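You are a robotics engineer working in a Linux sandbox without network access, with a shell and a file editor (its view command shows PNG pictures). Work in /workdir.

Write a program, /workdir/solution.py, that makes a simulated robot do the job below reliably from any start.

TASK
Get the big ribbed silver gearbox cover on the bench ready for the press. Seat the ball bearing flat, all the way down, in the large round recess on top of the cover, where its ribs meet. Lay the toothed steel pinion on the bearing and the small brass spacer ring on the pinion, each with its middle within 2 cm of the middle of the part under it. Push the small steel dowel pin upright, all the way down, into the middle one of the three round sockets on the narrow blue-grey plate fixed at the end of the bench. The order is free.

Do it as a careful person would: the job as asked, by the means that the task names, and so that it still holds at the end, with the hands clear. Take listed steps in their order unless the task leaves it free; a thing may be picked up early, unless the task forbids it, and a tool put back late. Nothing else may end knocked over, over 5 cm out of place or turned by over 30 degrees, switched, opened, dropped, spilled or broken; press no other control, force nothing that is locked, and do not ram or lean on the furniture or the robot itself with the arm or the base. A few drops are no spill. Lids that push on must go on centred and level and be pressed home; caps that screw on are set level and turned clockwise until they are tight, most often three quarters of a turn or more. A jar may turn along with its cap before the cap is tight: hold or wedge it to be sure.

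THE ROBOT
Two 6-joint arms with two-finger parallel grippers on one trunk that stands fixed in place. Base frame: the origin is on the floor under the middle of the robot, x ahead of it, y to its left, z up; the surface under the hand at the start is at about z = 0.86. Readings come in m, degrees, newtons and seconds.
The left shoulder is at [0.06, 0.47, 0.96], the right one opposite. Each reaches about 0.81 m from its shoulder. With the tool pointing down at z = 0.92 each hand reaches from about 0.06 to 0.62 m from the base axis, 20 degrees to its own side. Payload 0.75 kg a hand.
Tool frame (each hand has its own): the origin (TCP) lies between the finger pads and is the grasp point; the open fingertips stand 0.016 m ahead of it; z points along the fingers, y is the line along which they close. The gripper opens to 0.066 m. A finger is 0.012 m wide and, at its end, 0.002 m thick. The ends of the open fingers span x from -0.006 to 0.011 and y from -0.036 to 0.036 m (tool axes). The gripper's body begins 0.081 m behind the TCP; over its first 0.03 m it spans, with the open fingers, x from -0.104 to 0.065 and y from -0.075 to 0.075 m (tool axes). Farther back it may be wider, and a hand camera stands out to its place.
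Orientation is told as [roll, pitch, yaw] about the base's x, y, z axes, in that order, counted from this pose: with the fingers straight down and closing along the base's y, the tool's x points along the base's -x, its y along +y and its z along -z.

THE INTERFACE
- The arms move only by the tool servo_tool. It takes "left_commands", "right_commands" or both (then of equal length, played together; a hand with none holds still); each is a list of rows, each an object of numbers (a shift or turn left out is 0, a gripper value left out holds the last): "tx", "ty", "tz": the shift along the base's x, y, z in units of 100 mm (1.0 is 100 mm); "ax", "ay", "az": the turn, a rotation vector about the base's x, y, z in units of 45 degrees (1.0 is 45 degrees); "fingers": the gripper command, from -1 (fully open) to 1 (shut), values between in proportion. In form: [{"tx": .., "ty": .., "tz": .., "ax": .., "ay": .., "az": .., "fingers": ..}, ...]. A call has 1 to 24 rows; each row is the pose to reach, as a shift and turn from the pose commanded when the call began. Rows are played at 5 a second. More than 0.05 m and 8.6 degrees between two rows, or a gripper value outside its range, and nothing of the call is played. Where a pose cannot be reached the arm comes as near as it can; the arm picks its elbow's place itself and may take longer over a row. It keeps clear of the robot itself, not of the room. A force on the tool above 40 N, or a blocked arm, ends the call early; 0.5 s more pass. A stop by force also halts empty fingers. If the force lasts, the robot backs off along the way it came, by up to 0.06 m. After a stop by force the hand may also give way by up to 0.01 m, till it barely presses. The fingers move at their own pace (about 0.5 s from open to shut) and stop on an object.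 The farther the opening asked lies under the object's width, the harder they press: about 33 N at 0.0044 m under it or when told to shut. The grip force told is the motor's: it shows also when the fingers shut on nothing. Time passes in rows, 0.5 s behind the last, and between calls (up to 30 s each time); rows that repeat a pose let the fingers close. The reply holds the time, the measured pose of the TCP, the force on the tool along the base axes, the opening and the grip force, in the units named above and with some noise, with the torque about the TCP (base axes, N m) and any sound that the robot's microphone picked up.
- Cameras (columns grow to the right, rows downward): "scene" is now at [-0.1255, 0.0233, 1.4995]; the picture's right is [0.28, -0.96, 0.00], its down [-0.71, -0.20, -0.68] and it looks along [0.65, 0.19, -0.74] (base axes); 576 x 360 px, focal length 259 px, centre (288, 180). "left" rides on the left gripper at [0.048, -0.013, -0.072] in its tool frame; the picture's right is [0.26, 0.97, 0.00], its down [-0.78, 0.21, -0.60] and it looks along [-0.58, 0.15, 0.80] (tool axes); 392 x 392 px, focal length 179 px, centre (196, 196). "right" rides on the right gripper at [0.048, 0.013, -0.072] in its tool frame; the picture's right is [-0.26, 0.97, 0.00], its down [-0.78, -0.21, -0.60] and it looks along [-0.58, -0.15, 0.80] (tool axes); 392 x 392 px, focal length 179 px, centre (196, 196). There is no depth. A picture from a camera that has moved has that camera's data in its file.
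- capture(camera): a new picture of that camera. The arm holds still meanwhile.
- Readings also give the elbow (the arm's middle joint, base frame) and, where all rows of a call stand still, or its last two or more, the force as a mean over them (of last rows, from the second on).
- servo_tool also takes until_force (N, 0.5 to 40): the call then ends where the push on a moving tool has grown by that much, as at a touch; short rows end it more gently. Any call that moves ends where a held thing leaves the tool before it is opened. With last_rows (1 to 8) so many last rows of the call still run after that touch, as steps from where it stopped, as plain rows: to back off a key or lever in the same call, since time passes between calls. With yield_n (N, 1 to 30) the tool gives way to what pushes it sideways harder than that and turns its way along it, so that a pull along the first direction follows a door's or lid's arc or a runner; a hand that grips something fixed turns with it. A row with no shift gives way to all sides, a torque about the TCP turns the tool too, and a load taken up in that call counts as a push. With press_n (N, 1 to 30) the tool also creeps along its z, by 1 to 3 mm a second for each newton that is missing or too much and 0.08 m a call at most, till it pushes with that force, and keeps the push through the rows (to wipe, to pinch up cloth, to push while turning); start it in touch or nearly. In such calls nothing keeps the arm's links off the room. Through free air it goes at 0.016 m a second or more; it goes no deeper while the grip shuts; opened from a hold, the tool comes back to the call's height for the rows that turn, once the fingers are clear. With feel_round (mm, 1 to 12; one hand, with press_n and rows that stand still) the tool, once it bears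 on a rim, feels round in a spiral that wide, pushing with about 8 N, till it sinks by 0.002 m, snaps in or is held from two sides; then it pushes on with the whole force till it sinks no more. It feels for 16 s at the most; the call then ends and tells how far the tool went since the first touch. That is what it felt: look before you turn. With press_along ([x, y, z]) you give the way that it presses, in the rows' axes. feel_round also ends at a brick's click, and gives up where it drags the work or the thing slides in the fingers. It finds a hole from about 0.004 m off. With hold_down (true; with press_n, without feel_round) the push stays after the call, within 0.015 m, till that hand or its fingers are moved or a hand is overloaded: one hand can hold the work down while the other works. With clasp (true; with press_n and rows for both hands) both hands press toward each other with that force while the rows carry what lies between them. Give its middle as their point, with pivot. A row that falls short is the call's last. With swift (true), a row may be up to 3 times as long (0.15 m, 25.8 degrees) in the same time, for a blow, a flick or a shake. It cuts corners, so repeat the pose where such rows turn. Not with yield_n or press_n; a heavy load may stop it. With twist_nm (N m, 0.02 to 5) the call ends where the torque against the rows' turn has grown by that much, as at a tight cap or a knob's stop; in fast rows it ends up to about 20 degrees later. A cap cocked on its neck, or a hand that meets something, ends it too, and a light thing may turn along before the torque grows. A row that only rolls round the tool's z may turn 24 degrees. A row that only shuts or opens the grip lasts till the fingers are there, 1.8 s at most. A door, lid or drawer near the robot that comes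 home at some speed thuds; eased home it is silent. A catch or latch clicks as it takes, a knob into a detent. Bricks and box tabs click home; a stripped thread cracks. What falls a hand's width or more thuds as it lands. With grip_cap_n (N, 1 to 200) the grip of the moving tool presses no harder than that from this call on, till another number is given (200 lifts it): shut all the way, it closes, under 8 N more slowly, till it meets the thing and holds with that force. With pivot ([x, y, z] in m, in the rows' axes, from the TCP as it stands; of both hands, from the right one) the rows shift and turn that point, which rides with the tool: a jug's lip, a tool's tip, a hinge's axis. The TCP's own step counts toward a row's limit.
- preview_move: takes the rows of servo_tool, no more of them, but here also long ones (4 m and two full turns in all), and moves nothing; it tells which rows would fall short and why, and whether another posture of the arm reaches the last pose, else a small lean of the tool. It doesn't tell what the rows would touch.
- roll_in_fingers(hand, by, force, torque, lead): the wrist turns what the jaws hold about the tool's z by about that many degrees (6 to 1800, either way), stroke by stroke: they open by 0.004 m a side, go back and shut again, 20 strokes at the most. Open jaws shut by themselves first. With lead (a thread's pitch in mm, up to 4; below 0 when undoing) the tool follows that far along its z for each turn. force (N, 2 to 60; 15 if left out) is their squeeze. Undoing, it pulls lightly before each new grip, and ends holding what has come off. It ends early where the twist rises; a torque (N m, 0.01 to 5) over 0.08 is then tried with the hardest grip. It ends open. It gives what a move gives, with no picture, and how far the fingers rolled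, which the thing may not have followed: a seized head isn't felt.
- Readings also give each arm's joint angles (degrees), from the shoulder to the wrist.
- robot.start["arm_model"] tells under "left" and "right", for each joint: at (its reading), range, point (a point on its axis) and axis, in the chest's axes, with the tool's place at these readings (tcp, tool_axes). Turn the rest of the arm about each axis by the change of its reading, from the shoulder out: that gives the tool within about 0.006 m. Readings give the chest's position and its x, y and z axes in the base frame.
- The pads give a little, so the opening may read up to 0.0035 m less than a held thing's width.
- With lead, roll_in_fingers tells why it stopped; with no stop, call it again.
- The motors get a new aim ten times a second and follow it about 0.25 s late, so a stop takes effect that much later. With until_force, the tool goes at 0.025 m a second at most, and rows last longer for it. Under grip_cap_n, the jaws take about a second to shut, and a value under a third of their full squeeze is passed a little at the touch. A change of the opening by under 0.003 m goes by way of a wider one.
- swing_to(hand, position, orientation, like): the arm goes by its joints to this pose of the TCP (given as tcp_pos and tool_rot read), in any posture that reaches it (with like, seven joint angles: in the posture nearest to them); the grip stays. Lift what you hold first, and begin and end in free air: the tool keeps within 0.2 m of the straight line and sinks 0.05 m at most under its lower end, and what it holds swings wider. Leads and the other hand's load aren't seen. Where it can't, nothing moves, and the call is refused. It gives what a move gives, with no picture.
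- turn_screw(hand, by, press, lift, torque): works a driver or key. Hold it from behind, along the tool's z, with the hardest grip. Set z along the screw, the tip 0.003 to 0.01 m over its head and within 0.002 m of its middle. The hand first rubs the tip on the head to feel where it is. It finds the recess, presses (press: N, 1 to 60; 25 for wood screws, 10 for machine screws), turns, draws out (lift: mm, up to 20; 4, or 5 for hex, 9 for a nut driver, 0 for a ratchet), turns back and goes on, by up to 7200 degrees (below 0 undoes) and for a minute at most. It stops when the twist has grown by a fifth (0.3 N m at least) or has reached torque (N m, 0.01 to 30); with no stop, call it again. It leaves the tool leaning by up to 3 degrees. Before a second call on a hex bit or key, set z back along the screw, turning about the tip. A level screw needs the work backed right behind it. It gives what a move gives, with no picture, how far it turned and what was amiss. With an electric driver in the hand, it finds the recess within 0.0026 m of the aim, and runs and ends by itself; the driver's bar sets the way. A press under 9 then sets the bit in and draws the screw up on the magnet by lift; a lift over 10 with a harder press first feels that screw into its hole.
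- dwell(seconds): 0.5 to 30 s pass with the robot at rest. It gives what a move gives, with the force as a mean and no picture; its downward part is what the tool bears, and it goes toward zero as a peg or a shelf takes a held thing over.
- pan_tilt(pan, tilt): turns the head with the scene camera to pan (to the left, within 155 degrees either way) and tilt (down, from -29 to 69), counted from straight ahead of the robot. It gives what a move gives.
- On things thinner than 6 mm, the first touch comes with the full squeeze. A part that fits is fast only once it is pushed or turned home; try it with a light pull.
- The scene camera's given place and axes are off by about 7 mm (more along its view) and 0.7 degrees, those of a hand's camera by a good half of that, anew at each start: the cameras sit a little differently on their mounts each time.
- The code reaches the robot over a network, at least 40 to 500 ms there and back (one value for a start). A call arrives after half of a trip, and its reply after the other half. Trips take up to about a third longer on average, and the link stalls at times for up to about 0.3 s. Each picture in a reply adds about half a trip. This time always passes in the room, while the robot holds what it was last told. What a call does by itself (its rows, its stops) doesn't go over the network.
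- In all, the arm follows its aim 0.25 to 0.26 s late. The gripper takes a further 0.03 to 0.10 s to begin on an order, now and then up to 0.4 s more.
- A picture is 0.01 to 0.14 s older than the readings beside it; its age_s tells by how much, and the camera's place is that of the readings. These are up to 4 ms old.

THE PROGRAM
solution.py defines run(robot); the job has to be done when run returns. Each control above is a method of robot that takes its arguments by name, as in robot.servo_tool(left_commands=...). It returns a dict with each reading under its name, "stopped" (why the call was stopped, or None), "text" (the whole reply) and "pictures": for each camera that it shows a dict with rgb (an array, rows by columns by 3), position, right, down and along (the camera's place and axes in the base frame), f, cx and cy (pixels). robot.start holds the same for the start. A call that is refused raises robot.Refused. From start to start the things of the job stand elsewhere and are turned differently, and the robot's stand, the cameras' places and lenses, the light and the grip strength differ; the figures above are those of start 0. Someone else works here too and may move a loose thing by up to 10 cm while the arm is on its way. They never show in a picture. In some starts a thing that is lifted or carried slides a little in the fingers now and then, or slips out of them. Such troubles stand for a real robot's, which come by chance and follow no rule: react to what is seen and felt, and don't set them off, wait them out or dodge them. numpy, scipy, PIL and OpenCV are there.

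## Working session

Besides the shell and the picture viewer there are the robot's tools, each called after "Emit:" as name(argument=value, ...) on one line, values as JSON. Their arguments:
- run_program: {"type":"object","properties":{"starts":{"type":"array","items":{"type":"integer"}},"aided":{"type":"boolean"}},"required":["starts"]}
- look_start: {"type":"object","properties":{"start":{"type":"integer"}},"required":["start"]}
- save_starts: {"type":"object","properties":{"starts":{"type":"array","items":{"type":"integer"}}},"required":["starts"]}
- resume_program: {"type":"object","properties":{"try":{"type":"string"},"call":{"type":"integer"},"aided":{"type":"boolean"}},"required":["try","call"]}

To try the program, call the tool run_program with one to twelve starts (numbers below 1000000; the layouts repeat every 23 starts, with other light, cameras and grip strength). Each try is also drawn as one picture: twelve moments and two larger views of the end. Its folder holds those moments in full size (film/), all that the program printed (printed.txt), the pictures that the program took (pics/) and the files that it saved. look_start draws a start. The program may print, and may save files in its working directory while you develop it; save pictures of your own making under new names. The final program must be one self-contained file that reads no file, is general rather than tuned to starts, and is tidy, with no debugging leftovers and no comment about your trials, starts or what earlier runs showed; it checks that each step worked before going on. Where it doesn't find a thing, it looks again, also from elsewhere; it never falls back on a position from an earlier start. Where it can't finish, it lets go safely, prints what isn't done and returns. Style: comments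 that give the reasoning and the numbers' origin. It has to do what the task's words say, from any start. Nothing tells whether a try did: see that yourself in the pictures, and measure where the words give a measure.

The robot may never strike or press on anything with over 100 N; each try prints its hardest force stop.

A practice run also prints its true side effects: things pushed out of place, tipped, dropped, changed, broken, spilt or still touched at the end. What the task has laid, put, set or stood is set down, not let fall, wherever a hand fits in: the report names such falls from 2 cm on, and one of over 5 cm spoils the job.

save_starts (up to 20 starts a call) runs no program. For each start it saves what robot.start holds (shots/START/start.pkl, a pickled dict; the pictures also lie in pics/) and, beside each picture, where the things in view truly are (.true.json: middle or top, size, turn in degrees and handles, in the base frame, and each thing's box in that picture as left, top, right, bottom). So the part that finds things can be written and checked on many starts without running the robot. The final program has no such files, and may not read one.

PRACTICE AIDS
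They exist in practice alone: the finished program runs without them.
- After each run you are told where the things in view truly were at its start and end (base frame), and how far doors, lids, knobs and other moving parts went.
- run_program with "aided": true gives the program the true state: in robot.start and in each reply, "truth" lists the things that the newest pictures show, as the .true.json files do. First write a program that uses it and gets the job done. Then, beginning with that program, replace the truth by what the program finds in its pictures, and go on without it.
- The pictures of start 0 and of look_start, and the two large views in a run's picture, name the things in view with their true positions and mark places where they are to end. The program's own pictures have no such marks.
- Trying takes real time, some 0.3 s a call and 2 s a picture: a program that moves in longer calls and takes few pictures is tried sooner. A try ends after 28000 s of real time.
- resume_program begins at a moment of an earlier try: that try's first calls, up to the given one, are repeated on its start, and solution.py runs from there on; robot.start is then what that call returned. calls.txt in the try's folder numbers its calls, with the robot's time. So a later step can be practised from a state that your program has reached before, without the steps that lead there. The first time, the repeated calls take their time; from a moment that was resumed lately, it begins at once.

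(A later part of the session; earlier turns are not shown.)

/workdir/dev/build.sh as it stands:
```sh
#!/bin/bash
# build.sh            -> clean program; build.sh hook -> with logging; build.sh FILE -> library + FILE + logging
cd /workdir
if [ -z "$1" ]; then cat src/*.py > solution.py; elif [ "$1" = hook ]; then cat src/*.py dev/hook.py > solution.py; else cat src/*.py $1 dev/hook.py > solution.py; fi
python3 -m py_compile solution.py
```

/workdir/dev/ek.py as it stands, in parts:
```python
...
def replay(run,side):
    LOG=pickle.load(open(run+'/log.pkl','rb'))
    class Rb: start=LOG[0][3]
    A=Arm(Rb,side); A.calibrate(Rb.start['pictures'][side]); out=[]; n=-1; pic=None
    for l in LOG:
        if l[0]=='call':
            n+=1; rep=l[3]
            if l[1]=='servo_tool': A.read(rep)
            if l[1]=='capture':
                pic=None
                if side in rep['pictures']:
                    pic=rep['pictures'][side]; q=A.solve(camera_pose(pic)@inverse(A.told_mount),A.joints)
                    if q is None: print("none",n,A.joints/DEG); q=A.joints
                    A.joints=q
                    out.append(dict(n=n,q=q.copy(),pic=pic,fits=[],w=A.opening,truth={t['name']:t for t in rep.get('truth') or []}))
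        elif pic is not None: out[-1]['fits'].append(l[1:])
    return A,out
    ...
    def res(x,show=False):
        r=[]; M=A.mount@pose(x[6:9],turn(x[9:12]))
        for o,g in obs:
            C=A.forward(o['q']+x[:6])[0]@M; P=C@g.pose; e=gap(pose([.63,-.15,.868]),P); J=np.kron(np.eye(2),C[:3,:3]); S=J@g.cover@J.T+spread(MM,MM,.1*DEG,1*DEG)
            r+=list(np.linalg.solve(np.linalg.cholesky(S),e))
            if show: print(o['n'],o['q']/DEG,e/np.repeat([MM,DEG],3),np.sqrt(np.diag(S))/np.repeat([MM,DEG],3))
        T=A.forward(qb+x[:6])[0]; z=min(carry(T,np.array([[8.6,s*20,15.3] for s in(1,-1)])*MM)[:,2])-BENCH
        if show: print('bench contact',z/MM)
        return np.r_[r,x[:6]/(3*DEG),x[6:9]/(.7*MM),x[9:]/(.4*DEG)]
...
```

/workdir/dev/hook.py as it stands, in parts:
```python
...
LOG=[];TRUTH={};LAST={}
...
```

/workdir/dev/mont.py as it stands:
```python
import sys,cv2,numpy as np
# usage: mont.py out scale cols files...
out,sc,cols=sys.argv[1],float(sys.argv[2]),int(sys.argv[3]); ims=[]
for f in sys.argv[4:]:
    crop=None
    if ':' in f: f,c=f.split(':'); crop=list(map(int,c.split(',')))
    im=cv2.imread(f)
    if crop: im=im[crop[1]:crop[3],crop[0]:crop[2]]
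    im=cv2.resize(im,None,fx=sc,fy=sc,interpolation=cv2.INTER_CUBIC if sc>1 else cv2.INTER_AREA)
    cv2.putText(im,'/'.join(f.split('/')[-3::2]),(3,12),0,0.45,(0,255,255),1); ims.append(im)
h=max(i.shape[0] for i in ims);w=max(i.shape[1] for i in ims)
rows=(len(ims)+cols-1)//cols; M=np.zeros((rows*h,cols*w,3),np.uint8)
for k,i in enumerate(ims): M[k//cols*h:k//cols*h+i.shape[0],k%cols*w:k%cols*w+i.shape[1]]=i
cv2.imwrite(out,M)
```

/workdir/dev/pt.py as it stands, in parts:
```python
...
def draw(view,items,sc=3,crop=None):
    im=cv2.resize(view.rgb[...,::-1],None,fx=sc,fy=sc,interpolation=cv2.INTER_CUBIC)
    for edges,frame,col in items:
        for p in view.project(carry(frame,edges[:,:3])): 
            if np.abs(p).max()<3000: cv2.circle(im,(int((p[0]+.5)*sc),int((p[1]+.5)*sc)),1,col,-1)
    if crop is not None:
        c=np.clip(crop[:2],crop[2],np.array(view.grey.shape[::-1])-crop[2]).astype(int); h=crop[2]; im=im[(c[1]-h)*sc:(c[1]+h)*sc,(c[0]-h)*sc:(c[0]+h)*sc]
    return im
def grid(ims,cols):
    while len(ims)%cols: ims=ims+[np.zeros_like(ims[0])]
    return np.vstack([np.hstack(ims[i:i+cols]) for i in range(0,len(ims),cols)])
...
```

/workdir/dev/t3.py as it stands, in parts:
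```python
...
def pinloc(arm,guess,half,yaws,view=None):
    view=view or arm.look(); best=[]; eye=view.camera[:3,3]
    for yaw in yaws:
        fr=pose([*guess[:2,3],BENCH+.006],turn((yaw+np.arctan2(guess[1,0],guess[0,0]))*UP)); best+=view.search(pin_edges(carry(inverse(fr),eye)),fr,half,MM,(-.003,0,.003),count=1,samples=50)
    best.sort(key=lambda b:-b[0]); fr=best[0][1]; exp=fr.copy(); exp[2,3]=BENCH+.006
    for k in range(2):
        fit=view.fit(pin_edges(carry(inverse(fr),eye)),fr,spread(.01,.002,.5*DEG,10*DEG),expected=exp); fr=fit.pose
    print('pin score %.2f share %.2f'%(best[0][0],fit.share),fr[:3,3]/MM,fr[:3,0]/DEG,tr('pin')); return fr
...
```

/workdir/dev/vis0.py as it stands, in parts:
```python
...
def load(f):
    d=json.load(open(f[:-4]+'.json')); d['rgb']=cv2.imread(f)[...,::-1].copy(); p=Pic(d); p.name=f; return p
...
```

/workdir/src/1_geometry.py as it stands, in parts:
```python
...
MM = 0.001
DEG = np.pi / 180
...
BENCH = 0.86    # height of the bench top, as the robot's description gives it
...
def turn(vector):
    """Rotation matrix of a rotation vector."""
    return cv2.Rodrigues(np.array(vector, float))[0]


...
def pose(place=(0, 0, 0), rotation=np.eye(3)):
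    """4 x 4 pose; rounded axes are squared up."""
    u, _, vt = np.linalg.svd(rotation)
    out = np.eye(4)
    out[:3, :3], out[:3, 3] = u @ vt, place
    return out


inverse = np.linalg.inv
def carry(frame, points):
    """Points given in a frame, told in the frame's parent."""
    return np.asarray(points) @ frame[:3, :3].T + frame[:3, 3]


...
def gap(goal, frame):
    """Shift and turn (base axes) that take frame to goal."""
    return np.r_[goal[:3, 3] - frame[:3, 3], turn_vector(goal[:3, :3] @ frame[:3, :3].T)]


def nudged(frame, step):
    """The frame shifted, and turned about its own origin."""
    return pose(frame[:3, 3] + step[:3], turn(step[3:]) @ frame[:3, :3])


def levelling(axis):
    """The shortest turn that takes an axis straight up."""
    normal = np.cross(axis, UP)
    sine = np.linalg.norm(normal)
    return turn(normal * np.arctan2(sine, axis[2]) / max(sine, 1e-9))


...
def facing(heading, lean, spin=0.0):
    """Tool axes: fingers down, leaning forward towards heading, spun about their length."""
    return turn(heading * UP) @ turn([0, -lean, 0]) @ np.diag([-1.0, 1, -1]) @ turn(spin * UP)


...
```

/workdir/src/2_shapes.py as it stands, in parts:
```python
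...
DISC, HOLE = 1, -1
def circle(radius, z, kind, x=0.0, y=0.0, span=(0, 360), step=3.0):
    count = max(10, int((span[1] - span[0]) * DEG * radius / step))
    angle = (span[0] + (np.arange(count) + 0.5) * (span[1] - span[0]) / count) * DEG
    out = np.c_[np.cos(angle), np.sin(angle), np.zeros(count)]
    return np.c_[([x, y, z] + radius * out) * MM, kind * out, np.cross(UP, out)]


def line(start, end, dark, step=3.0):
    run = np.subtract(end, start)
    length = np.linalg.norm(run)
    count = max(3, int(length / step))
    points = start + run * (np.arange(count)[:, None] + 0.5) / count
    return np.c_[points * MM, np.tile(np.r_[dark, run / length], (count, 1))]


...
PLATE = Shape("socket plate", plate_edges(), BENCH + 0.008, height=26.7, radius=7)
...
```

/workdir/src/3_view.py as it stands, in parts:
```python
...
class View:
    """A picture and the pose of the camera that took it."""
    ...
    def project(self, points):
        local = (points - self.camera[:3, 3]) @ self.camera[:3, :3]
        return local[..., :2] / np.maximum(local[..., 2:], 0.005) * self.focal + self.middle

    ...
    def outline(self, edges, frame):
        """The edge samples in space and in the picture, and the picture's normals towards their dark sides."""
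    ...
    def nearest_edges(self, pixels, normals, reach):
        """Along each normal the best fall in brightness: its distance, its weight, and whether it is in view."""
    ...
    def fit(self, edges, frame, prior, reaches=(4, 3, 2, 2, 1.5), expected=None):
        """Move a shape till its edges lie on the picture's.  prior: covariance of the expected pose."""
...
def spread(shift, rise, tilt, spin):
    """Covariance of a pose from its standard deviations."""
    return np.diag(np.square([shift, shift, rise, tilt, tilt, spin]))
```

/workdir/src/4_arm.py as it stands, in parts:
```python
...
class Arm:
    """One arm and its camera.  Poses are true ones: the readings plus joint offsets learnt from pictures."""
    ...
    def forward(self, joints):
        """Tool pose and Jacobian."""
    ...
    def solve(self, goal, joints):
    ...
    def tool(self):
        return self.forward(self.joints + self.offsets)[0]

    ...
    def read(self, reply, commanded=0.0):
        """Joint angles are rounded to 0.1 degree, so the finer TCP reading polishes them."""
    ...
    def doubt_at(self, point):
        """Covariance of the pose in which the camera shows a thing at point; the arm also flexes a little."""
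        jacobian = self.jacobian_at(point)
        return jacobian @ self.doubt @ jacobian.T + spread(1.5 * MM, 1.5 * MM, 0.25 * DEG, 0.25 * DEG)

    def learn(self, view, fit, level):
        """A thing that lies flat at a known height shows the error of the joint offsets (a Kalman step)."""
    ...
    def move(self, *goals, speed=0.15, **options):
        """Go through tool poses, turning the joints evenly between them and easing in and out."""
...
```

```bash
cd /workdir; cat > dev/ek2.py <<'E'
from ek import *
D6=np.repeat([MM,DEG],3)
for run,side in (('runs/013_start1','right'),('runs/013_start2','right')):
    A,out=replay(run,side); LOG=pickle.load(open(run+'/log.pkl','rb')); touches=[l[2] for l in LOG if l[0]=='touch']
    obs=[]
    for o in out:
        f=[f for f in o['fits'] if len(f)>3 and len(f[0])==len(PLATE.edges)]
        if f:
            f=max(f,key=lambda f:f[3]); v=View(o['pic'],np.eye(4)); g=v.fit(PLATE.edges,f[1],spread(.02,.02,5*DEG,5*DEG),(2,2,1.5,1.5)); obs.append((o,g))
    def low(T): return min(carry(T,np.array([[x,s*15,z] for s in(1,-1) for x,z in((8.6,15.3),(-1.3,14.8))])*MM)[:,2])-BENCH
    def res(x,show=False):
        r=[]; M=A.mount@pose(x[6:9],turn(x[9:12]))
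        for o,g in obs:
            C=A.forward(o['q']+x[:6])[0]@M; P=C@g.pose; e=gap(pose([.63,-.15,.868]),P); J=np.kron(np.eye(2),C[:3,:3]); S=J@g.cover@J.T+spread(MM,MM,.1*DEG,1*DEG)
            r+=list(np.linalg.solve(np.linalg.cholesky(S),e))
            if show: print(o['n'],np.round(o['q']/DEG),e/D6,'%.2f'%g.share)
        if show: print('bench contact',[round(low(A.forward(q+x[:6])[0])/MM,1) for q in touches])
        return np.r_[r,x[:6]/(3*DEG),x[6:9]/(.7*MM),x[9:]/(.4*DEG)]
    s=least_squares(res,np.zeros(12),x_scale=1e-3); print(s.x[:6]/DEG,s.x[6:9]/MM,s.x[9:]/DEG,s.cost); res(s.x,True)
    for sel in ([0],[0,4],[0,5],[0,7],[0,9],[0,4,9],[0,5,9,1],range(len(obs))):
        B,_=replay(run,side)
        for i in sel:
            o,g=obs[i]; B.joints=o['q']; v=View(o['pic'],B.tool@B.mount); fr=v.camera@g.pose; prior=B.doubt_at(fr[:3,3]); k=[2,3,4]; P=spread(.05,1,1,10*DEG); P[np.ix_(k,k)]=prior[np.ix_(k,k)]
            f=v.fit(PLATE.edges,fr,P,expected=pose([*fr[:2,3],.868],levelling(fr[:3,2])@fr[:3,:3])); B.learn(v,f,.868)
        print(list(sel),B.offsets/DEG,[round(low(B.forward(q+B.offsets)[0])/MM,1) for q in touches])
E
python3 dev/ek2.py
```

```text
[ 1.19  1.9  -2.95 -4.07  3.1  -0.03] [ 0.6   2.18 -1.16] [ 0.21 -0.35 -0.46] 101.35886773791181
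4 [  36.   27.   77.  -32.   34. -139.] [ 0.33  1.45  0.6  -0.13  0.37  0.03] 0.97
6 [  36.   21.   92.  -41.   23. -123.] [-2.17  1.01 -0.63 -0.32  0.58  0.22] 0.97
8 [  35.   28.   84.  -38.   23. -126.] [-1.07  1.31  0.38 -0.12  0.51  0.15] 0.91
10 [  33.   36.   66.  -13.   44. -152.] [ 2.22  0.2   2.   -0.18 -0.15 -0.54] 0.84
14 [ 31.  30.  80.   1.  28. 114.] [ 0.45  0.56  1.77  0.59  0.36 -0.62] 0.97
16 [31. 39. 57.  3. 57. 63.] [ 1.5   1.47  1.7   0.59  0.3  -0.76] 0.91
18 [29. 43. 49.  3. 68.  2.] [ 1.7   0.8   1.64 -0.35  0.43 -0.71] 0.81
20 [30. 32. 71.  3. 46.  2.] [ 0.09 -0.06  0.32 -0.2   0.19 -0.65] 0.75
22 [ 28.  34.  66.   3.  49. -80.] [ 1.92  0.48 -0.18 -1.28 -0.25 -1.03] 0.70
26 [ 23.  27.  85.  43.  22. 130.] [ 1.1  -3.13  0.4  -1.2   0.21 -1.6 ] 0.95
29 [30. 35. 60.  4. 64.  2.] [ 0.62  0.06  0.47 -0.61  0.17 -0.8 ] 0.87
bench contact [np.float64(0.8), np.float64(1.3)]
[0] [ 0.   -0.31  0.23 -2.98  1.29 -1.55] [np.float64(3.7), np.float64(3.7)]
[0, 4] [ 0.    0.11 -0.59 -3.6   2.66  0.19] [np.float64(4.4), np.float64(3.4)]
[0, 5] [ 0.    0.2  -0.71 -3.47  2.84 -0.2 ] [np.float64(4.4), np.float64(3.2)]
[0, 7] [ 0.   -0.49  0.55 -4.91  2.37  0.99] [np.float64(3.8), np.float64(2.2)]
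[0, 9] [ 0.   -1.01  1.47 -4.3   1.43  0.11] [np.float64(3.6), np.float64(2.3)]
[0, 4, 9] [ 0.   -0.79  1.09 -3.79  1.8  -0.09] [np.float64(3.7), np.float64(2.3)]
[0, 5, 9, 1] [ 0.   -0.29  0.11 -3.73  2.32 -0.45] [np.float64(4.4), np.float64(3.1)]
[0, 1, 2, 3, 4, 5, 6, 7, 8, 9, 10] [ 0.   -0.09 -0.09 -4.65  2.7   0.17] [np.float64(3.7), np.float64(2.1)]
[ 2.13  0.95 -1.5  -5.97  0.95  2.21] [ 0.44  0.12 -0.67] [-0.18 -0.1  -0.19] 51.85824891645385
4 [  36.   27.   77.  -32.   34. -138.] [ 0.33  0.59  0.53 -0.1   0.15 -0.66] 0.98
6 [  35.   21.   94.  -41.   23. -122.] [-0.83 -0.07  0.03 -0.45  0.13 -0.57] 0.95
8 [  35.   27.   86.  -37.   25. -127.] [-0.39  0.12  0.21 -0.14  0.31 -0.62] 0.92
10 [  33.   34.   69.  -11.   44. -153.] [ 0.55 -0.31  0.71 -0.32 -0.11 -0.87] 0.83
14 [ 30.  30.  80.   2.  30. 113.] [ 0.07  0.5   0.6   0.66  0.14 -0.83] 0.93
16 [31. 40. 55.  4. 60. 62.] [ 0.08  1.03  0.41  0.57  0.12 -0.77] 0.89
18 [30. 45. 45.  4. 71.  2.] [ 0.47  0.2   0.74 -0.3   0.22 -0.84] 0.81
20 [30. 34. 69.  3. 49.  2.] [-0.03 -0.1  -0.06 -0.27  0.07 -0.8 ] 0.78
22 [ 28.  34.  67.   4.  50. -80.] [ 0.61  1.12 -0.23  1.66 -0.11 -0.96] 0.74
26 [ 23.  27.  87.  45.  24. 128.] [ 0.41 -0.94  0.53 -0.83  0.07 -1.14] 0.93
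29 [30. 36. 57.  4. 67.  2.] [ 0.32  0.01  0.08 -0.66 -0.03 -0.93] 0.87
bench contact [np.float64(1.9), np.float64(2.5)]
[0] [ 0.   -0.09 -0.36 -3.34 -0.21 -1.37] [np.float64(5.2), np.float64(6.0)]
[0, 4] [ 0.    0.44 -1.01 -4.27  0.88  0.33] [np.float64(4.1), np.float64(4.2)]
[0, 5] [ 0.    0.25 -0.59 -4.76  0.52  0.47] [np.float64(3.5), np.float64(3.7)]
[0, 7] [ 0.   -0.15  0.15 -5.5   0.29  1.03] [np.float64(3.2), np.float64(3.0)]
[0, 9] [ 0.   -1.3   1.84 -5.75  0.03  1.69] [np.float64(4.5), np.float64(3.1)]
[0, 4, 9] [ 0.   -1.05  1.58 -5.37  0.05  1.48] [np.float64(3.8), np.float64(2.6)]
[0, 5, 9, 1] [ 0.   -0.48  0.51 -5.58  0.4   1.42] [np.float64(4.1), np.float64(3.5)]
[0, 1, 2, 3, 4, 5, 6, 7, 8, 9, 10] [ 0.   -0.25  0.39 -6.29  0.33  2.03] [np.float64(2.8), np.float64(2.4)]
```

```bash
cd /workdir; cat > dev/pv.py <<'E'
from ek import *
A,out=replay('runs/013_start2','right'); ims=[]
for o in out:
    f=[f for f in o['fits'] if len(f)>3 and len(f[0])==len(PLATE.edges)]
    if f and o['n'] in (8,10,16,20):
        f=max(f,key=lambda f:f[3]); v=View(o['pic'],np.eye(4)); g=v.fit(PLATE.edges,f[1],spread(.02,.02,5*DEG,5*DEG),(2,2,1.5,1.5))
        ims.append(draw(v,[(PLATE.edges[::2],g.pose,(0,0,255))],3,(*v.project(g.pose[:3,3]),140)))
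cv2.imwrite('v/a.png',grid(ims,2))
E
python3 dev/pv.py
```

```text
(no output)
```

View /workdir/v/a.png

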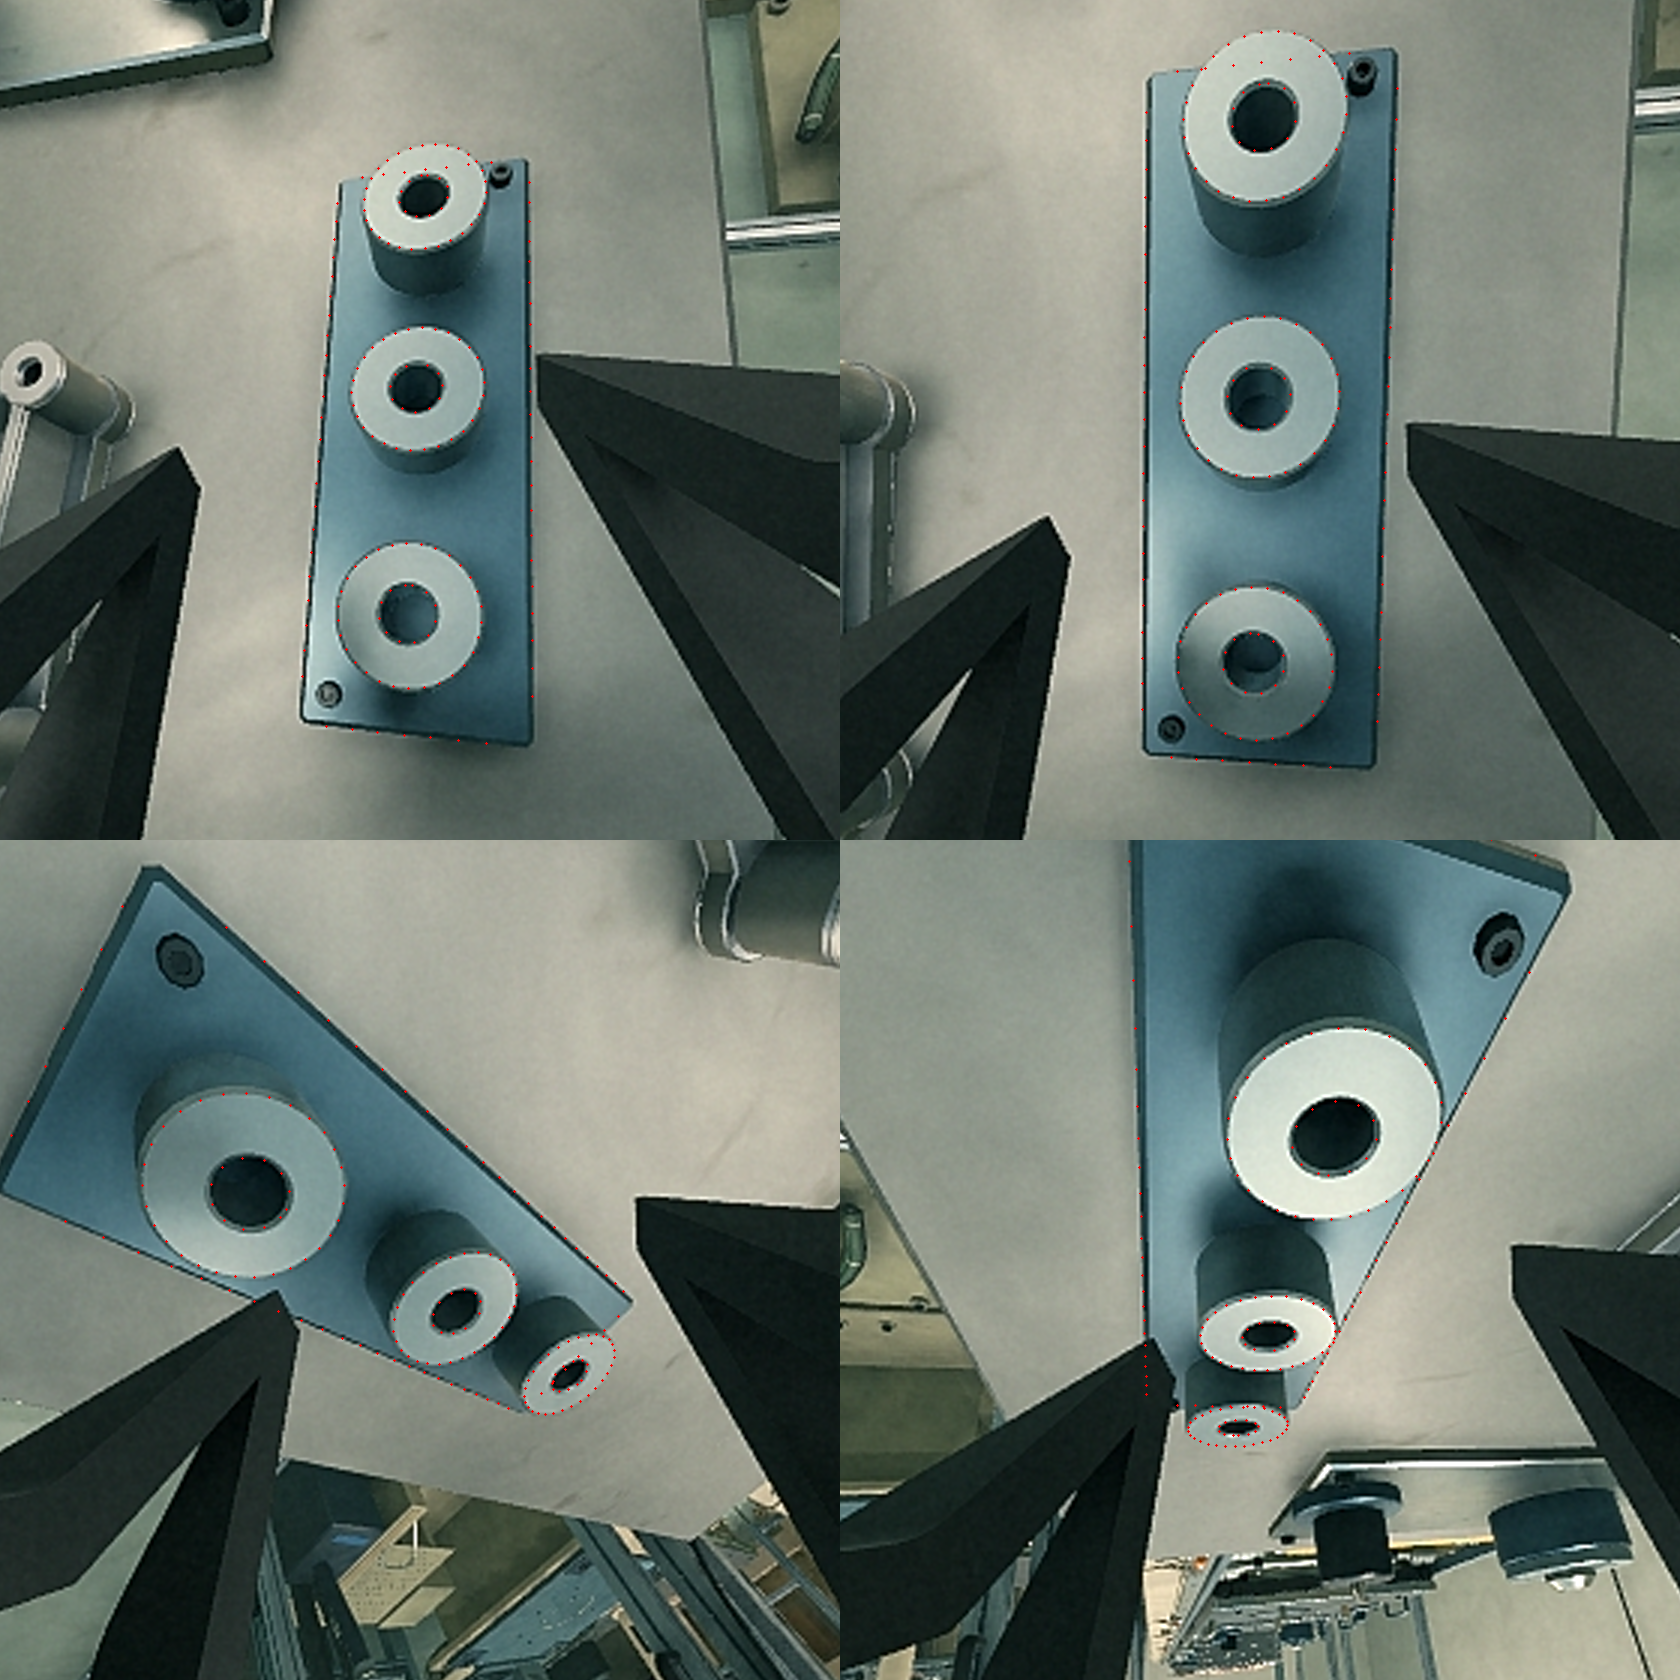

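```bash
cd /workdir; cat > dev/ek3.py <<'E'
from ek import *
D6=np.repeat([MM,DEG],3)
def pe(eye,p):
    d,ro,ri,zt,hx,hy,zb,zl=p; eye=eye/MM; edges=[]
    for x in (-d,0,d): edges+=[circle(ro,zt,DISC,x,step=2*ro/19.15),circle(ri,zt,HOLE,x,step=2*ri/7.6)]
    for s in (1,-1):
        z=zl if s*eye[1]>35 else zb; edges.append(line((-92,s*hy,z),(92,s*hy,z),(0,-s,0),4))
        z=zl if s*eye[0]>100 else zb; edges.append(line((s*hx,-28,z),(s*hx,28,z),(-s,0,0),4))
    return np.vstack(edges)
p0=np.array([65,19.15,7.6,25,100.3,35.15,-1.7,-7.5])
data=[]
for run in ('runs/013_start1','runs/013_start2'):
    A,out=replay(run,'right'); LOG=pickle.load(open(run+'/log.pkl','rb')); touches=[l[2] for l in LOG if l[0]=='touch']; obs=[]
    for o in out:
        f=[f for f in o['fits'] if len(f)>3 and len(f[0])==len(PLATE.edges)]
        if f:
            f=max(f,key=lambda f:f[3]); v=View(o['pic'],np.eye(4)); obs.append([o,v,f[1]@pose([0,0,.0017])])
    data.append((A,obs,touches))
def low(T): return min(carry(T,np.array([[x,s*15,z] for s in(1,-1) for x,z in((8.6,15.3),(-1.3,14.8))])*MM)[:,2])-BENCH
N=sum(len(d[1]) for d in data); p=p0.copy()
for it in range(3):
    for A,obs,_ in data:
        for ob in obs:
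            o,v,fr=ob[:3]; eye=inverse(fr)[:3,3]; e=pe(eye,p); g=v.fit(e,fr,spread(.02,.02,5*DEG,5*DEG),(3,2,2,1.5)); ob[2]=g.pose
            _,px,nm=v.outline(e,g.pose); dist,w,seen=v.nearest_edges(px,nm,1.2); ob[3:]=[eye,px+dist[:,None]*nm,nm,np.sqrt(w),g.share]
    def res(x,show=False):
        pp=x[:8]; r=[(pp-p0)/[.01 if FIX else 3,1,1,2,2,2,1,1]]; i=8
        for A,obs,touches in data:
            y=x[i:i+12]; i+=12; M=A.mount@pose(y[6:9],turn(y[9:12])); r.append(np.r_[y[:6]/(3*DEG),y[6:9]/(.7*MM),y[9:]/(.3*DEG)])
            for o,v,fr,eye,found,nm,w,sh in obs:
                f=nudged(fr,x[i:i+6]); i+=6; m=((found-v.project(carry(f,pe(eye,pp)[:,:3])))*nm).sum(1); r.append(w*m/np.sqrt(1+(m/.5)**2)/.6)
                e=gap(pose([.63,-.15,.868]),A.forward(o['q']+y[:6])[0]@M@f); r.append(e/D6/[.7,.7,.7,.12,.12,.15])
                if show: print(o['n'],np.round(o['q']/DEG),e/D6,'%.2f'%sh)
            if show: print(y[:6]/DEG,y[6:9]/MM,y[9:]/DEG,'touch',[round(low(A.forward(q+y[:6])[0])/MM,1) for q in touches])
        return np.concatenate(r)
    FIX=len(sys.argv)>1
    x0=np.r_[p,np.zeros(24+6*N)]; s=least_squares(res,x0,x_scale=np.r_[np.ones(8),np.full(24+6*N,1e-3)],max_nfev=6); p=s.x[:8]; print(p,s.cost)
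res(s.x,True)
E
time python3 dev/ek3.py
```

```text
[64.81 19.02  7.97 21.26 99.71 34.85 -3.87 -8.51] 446.58615305492447
[64.85 19.02  8.   21.34 99.74 34.84 -3.68 -8.44] 453.3859595632737
[64.8  19.01  8.03 21.36 99.71 34.84 -3.77 -8.5 ] 422.7465931220651
4 [  36.   27.   77.  -32.   34. -139.] [ 0.21  0.14 -0.31 -0.09  0.05  0.14] 0.98
6 [  36.   21.   92.  -41.   23. -123.] [-0.59 -0.21 -1.3  -0.06  0.06  0.17] 0.96
8 [  35.   28.   84.  -38.   23. -126.] [-0.03  0.1  -0.13 -0.06  0.07  0.17] 0.93
10 [  33.   36.   66.  -13.   44. -152.] [ 1.37  0.42  1.29 -0.06  0.01 -0.  ] 0.86
14 [ 31.  30.  80.   1.  28. 114.] [-0.06  0.29  0.53 -0.03  0.05 -0.01] 0.98
16 [31. 39. 57.  3. 57. 63.] [ 0.67  0.71  0.76 -0.06  0.15 -0.02] 0.91
18 [29. 43. 49.  3. 68.  2.] [ 1.1   0.69  1.31 -0.04  0.16 -0.11] 0.83
20 [30. 32. 71.  3. 46.  2.] [ 0.06 -0.03 -0.3  -0.03  0.17 -0.07] 0.78
22 [ 28.  34.  66.   3.  49. -80.] [ 0.63  0.07  0.81 -0.01  0.04 -0.12] 0.72
26 [ 23.  27.  85.  43.  22. 130.] [-0.04 -0.04  0.12 -0.12  0.05 -0.3 ] 0.95
29 [30. 35. 60.  4. 64.  2.] [ 0.04  0.29 -0.02 -0.08  0.11 -0.09] 0.87
[ 1.19  2.01 -2.27 -4.27  2.16  0.77] [ 0.82  1.41 -0.31] [ 0.26 -0.18 -0.28] touch [np.float64(-3.5), np.float64(-2.3)]
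4 [  36.   27.   77.  -32.   34. -138.] [ 0.01 -0.28 -0.4  -0.05 -0.02 -0.06] 0.98
6 [  35.   21.   94.  -41.   23. -122.] [-0.29 -0.49 -0.88 -0.03 -0.02 -0.06] 0.97
8 [  35.   27.   86.  -37.   25. -127.] [ 0.04 -0.54 -0.5  -0.04 -0.   -0.1 ] 0.97
10 [  33.   34.   69.  -11.   44. -153.] [ 0.    0.34  0.17  0.   -0.03 -0.04] 0.90
14 [ 30.  30.  80.   2.  30. 113.] [-0.36  0.06 -0.37 -0.02 -0.03 -0.13] 0.92
16 [31. 40. 55.  4. 60. 62.] [-0.45  0.56 -0.29 -0.07  0.    0.  ] 0.88
18 [30. 45. 45.  4. 71.  2.] [ 0.13  0.36  0.68 -0.03  0.04 -0.02] 0.82
20 [30. 34. 69.  3. 49.  2.] [-0.2  -0.19 -0.21 -0.03 -0.03 -0.12] 0.78
22 [ 28.  34.  67.   4.  50. -80.] [ 0.39  0.31  0.39  0.08 -0.17 -0.01] 0.84
26 [ 23.  27.  87.  45.  24. 128.] [ 0.23  0.54  0.66 -0.04 -0.15 -0.09] 0.96
29 [30. 36. 57.  4. 67.  2.] [-0.29  0.37 -0.04 -0.04 -0.06 -0.03] 0.91
[ 2.2   1.31 -1.32 -6.35  0.57  3.19] [ 0.36 -0.11  0.26] [-0.03  0.17  0.09] touch [np.float64(-1.9), np.float64(-1.0)]
real	0m46.771s
user	0m49.502s
sys	0m0.367s
```

```bash
cd /workdir; python3 - <<'E'
s=open('dev/ek3.py').read()
s=s.replace("            if show: print(y[:6]","            r.append(np.array([low(A.forward(q+y[:6])[0])/MM-.4 for q in touches])/.4)\n            if show: print(y[:6]").replace("p0=np.array([65,19.15,7.6,25,100.3,35.15,-1.7,-7.5])","p0=np.array([65,19.05,8,23,100,35,-2,-7.5])").replace("[0,0,.0017]","[0,0,.0037]").replace(",1,1,2,2,2,1,1]",",1,1,5,2,2,5,5]").replace("if show: print(o['n']","if 0: print(o['n']").replace("range(3)","range(2)")
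open('dev/ek3.py','w').write(s)
E
python3 dev/ek3.py fix; python3 dev/ek3.py
```

```text
[65.   19.06  8.05 22.89 99.95 34.91 -2.16 -7.09] 434.1044243294677
[65.   19.06  8.06 22.91 99.93 34.9  -2.15 -7.11] 430.4080896840576
[ 1.2   1.48 -1.96 -4.22  2.25  0.75] [0.76 0.53 1.06] [ 0.23 -0.2  -0.28] touch [np.float64(-0.6), np.float64(0.2)]
[ 2.21  1.03 -1.21 -6.33  0.65  3.17] [ 0.31 -0.36  0.49] [-0.04  0.15  0.11] touch [np.float64(-0.2), np.float64(0.6)]
[ 65.87  19.32   8.15  21.62 101.29  35.38  -3.79  -8.78] 430.1303755008475
[ 65.89  19.32   8.15  21.56 101.29  35.38  -3.82  -8.73] 439.09546191624656
[ 1.22  1.3  -1.66 -4.23  2.15  0.78] [0.71 0.15 0.47] [ 0.25 -0.19 -0.26] touch [np.float64(-0.5), np.float64(0.2)]
[ 2.25  0.87 -0.96 -6.37  0.59  3.22] [ 0.24 -0.61 -0.1 ] [-0.02  0.16  0.11] touch [np.float64(-0.0), np.float64(0.6)]
```

```bash
cd /workdir
python3 dev/mont.py v/a.png 4 1 runs/006_start1/pics/005_scene.png:90,60,480,220 runs/006_start3/pics/005_scene.png:90,60,480,220
```

```text
(no output)
```

View /workdir/v/a.png

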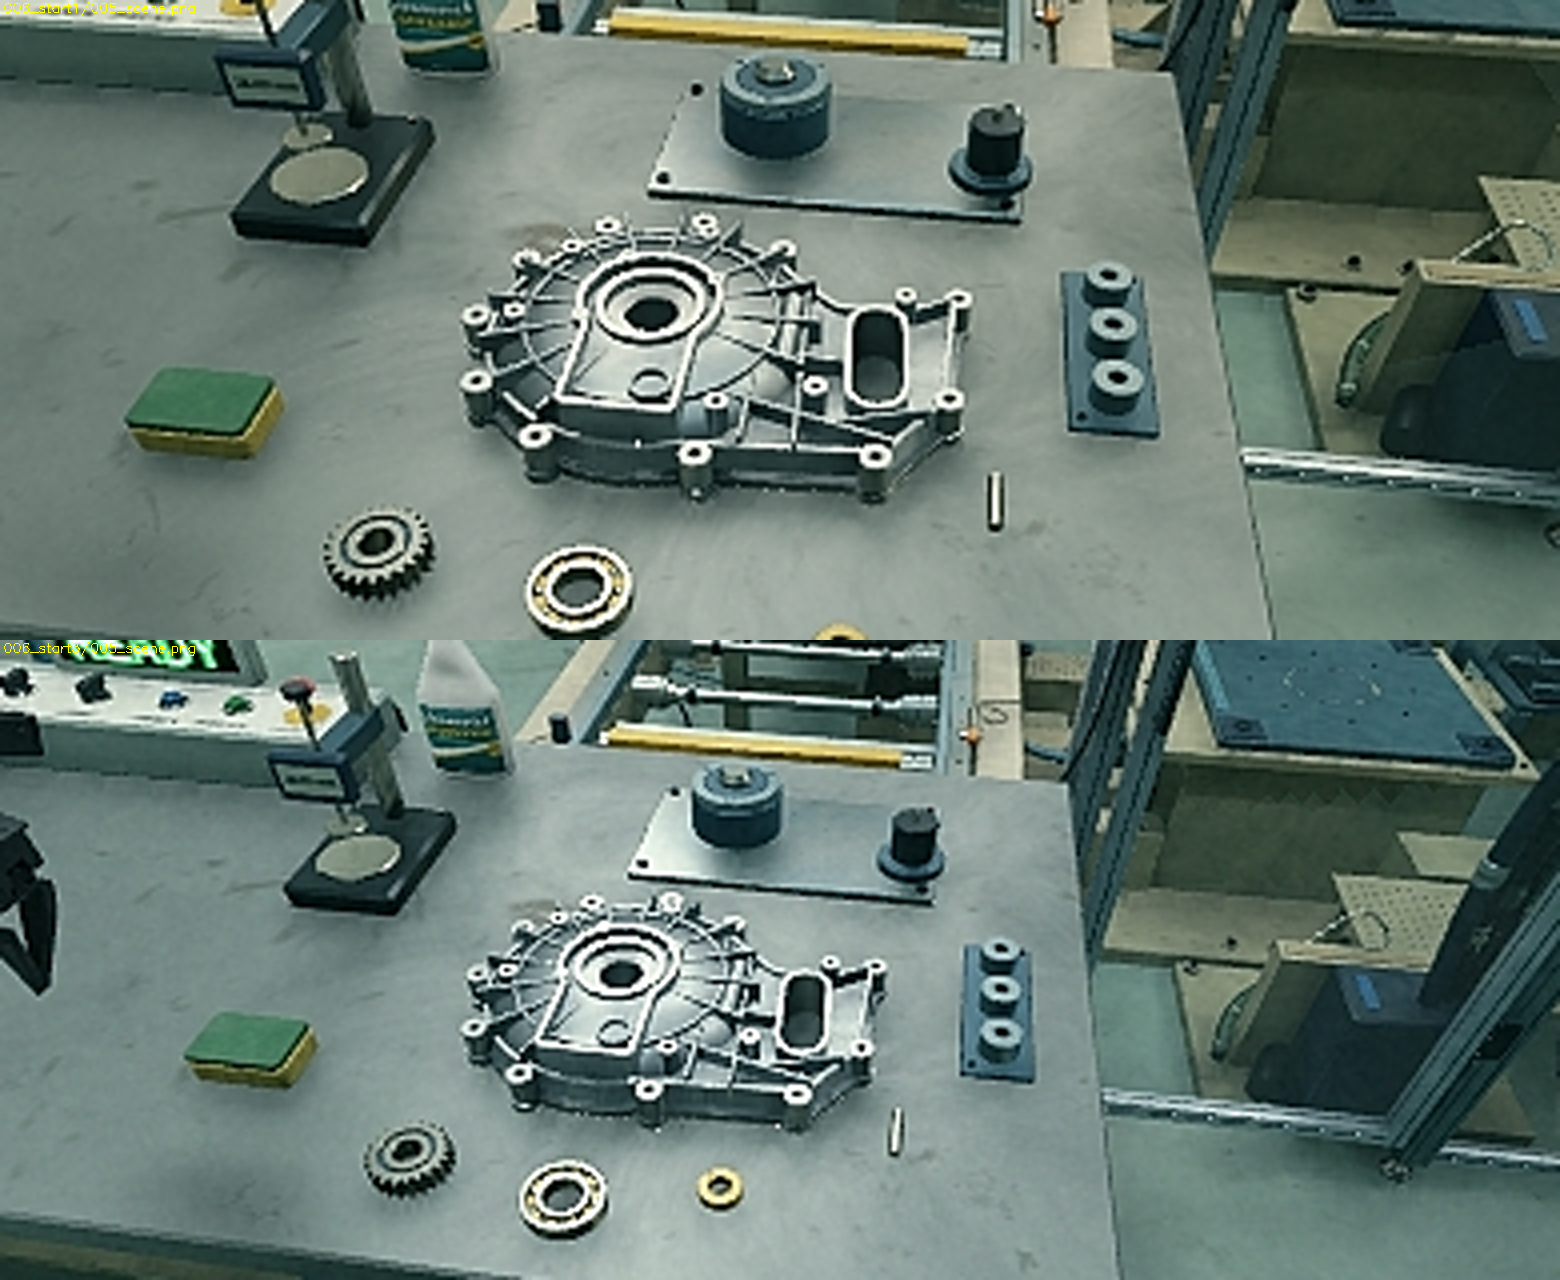

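```bash
cd /workdir; cat > dev/t5.py <<'E'
def run(robot):
    L=Arm(robot,'left'); R=Arm(robot,'right')
    L.move(pose([.3,.6,1.1],facing(0,0)),speed=.3); R.move(pose([.3,-.42,1.1],facing(0,0)),speed=.3)
    robot.pan_tilt(pan=8,tilt=48); robot.capture(camera='scene')
E
dev/build.sh dev/t5.py
```

```text
(no output)
```

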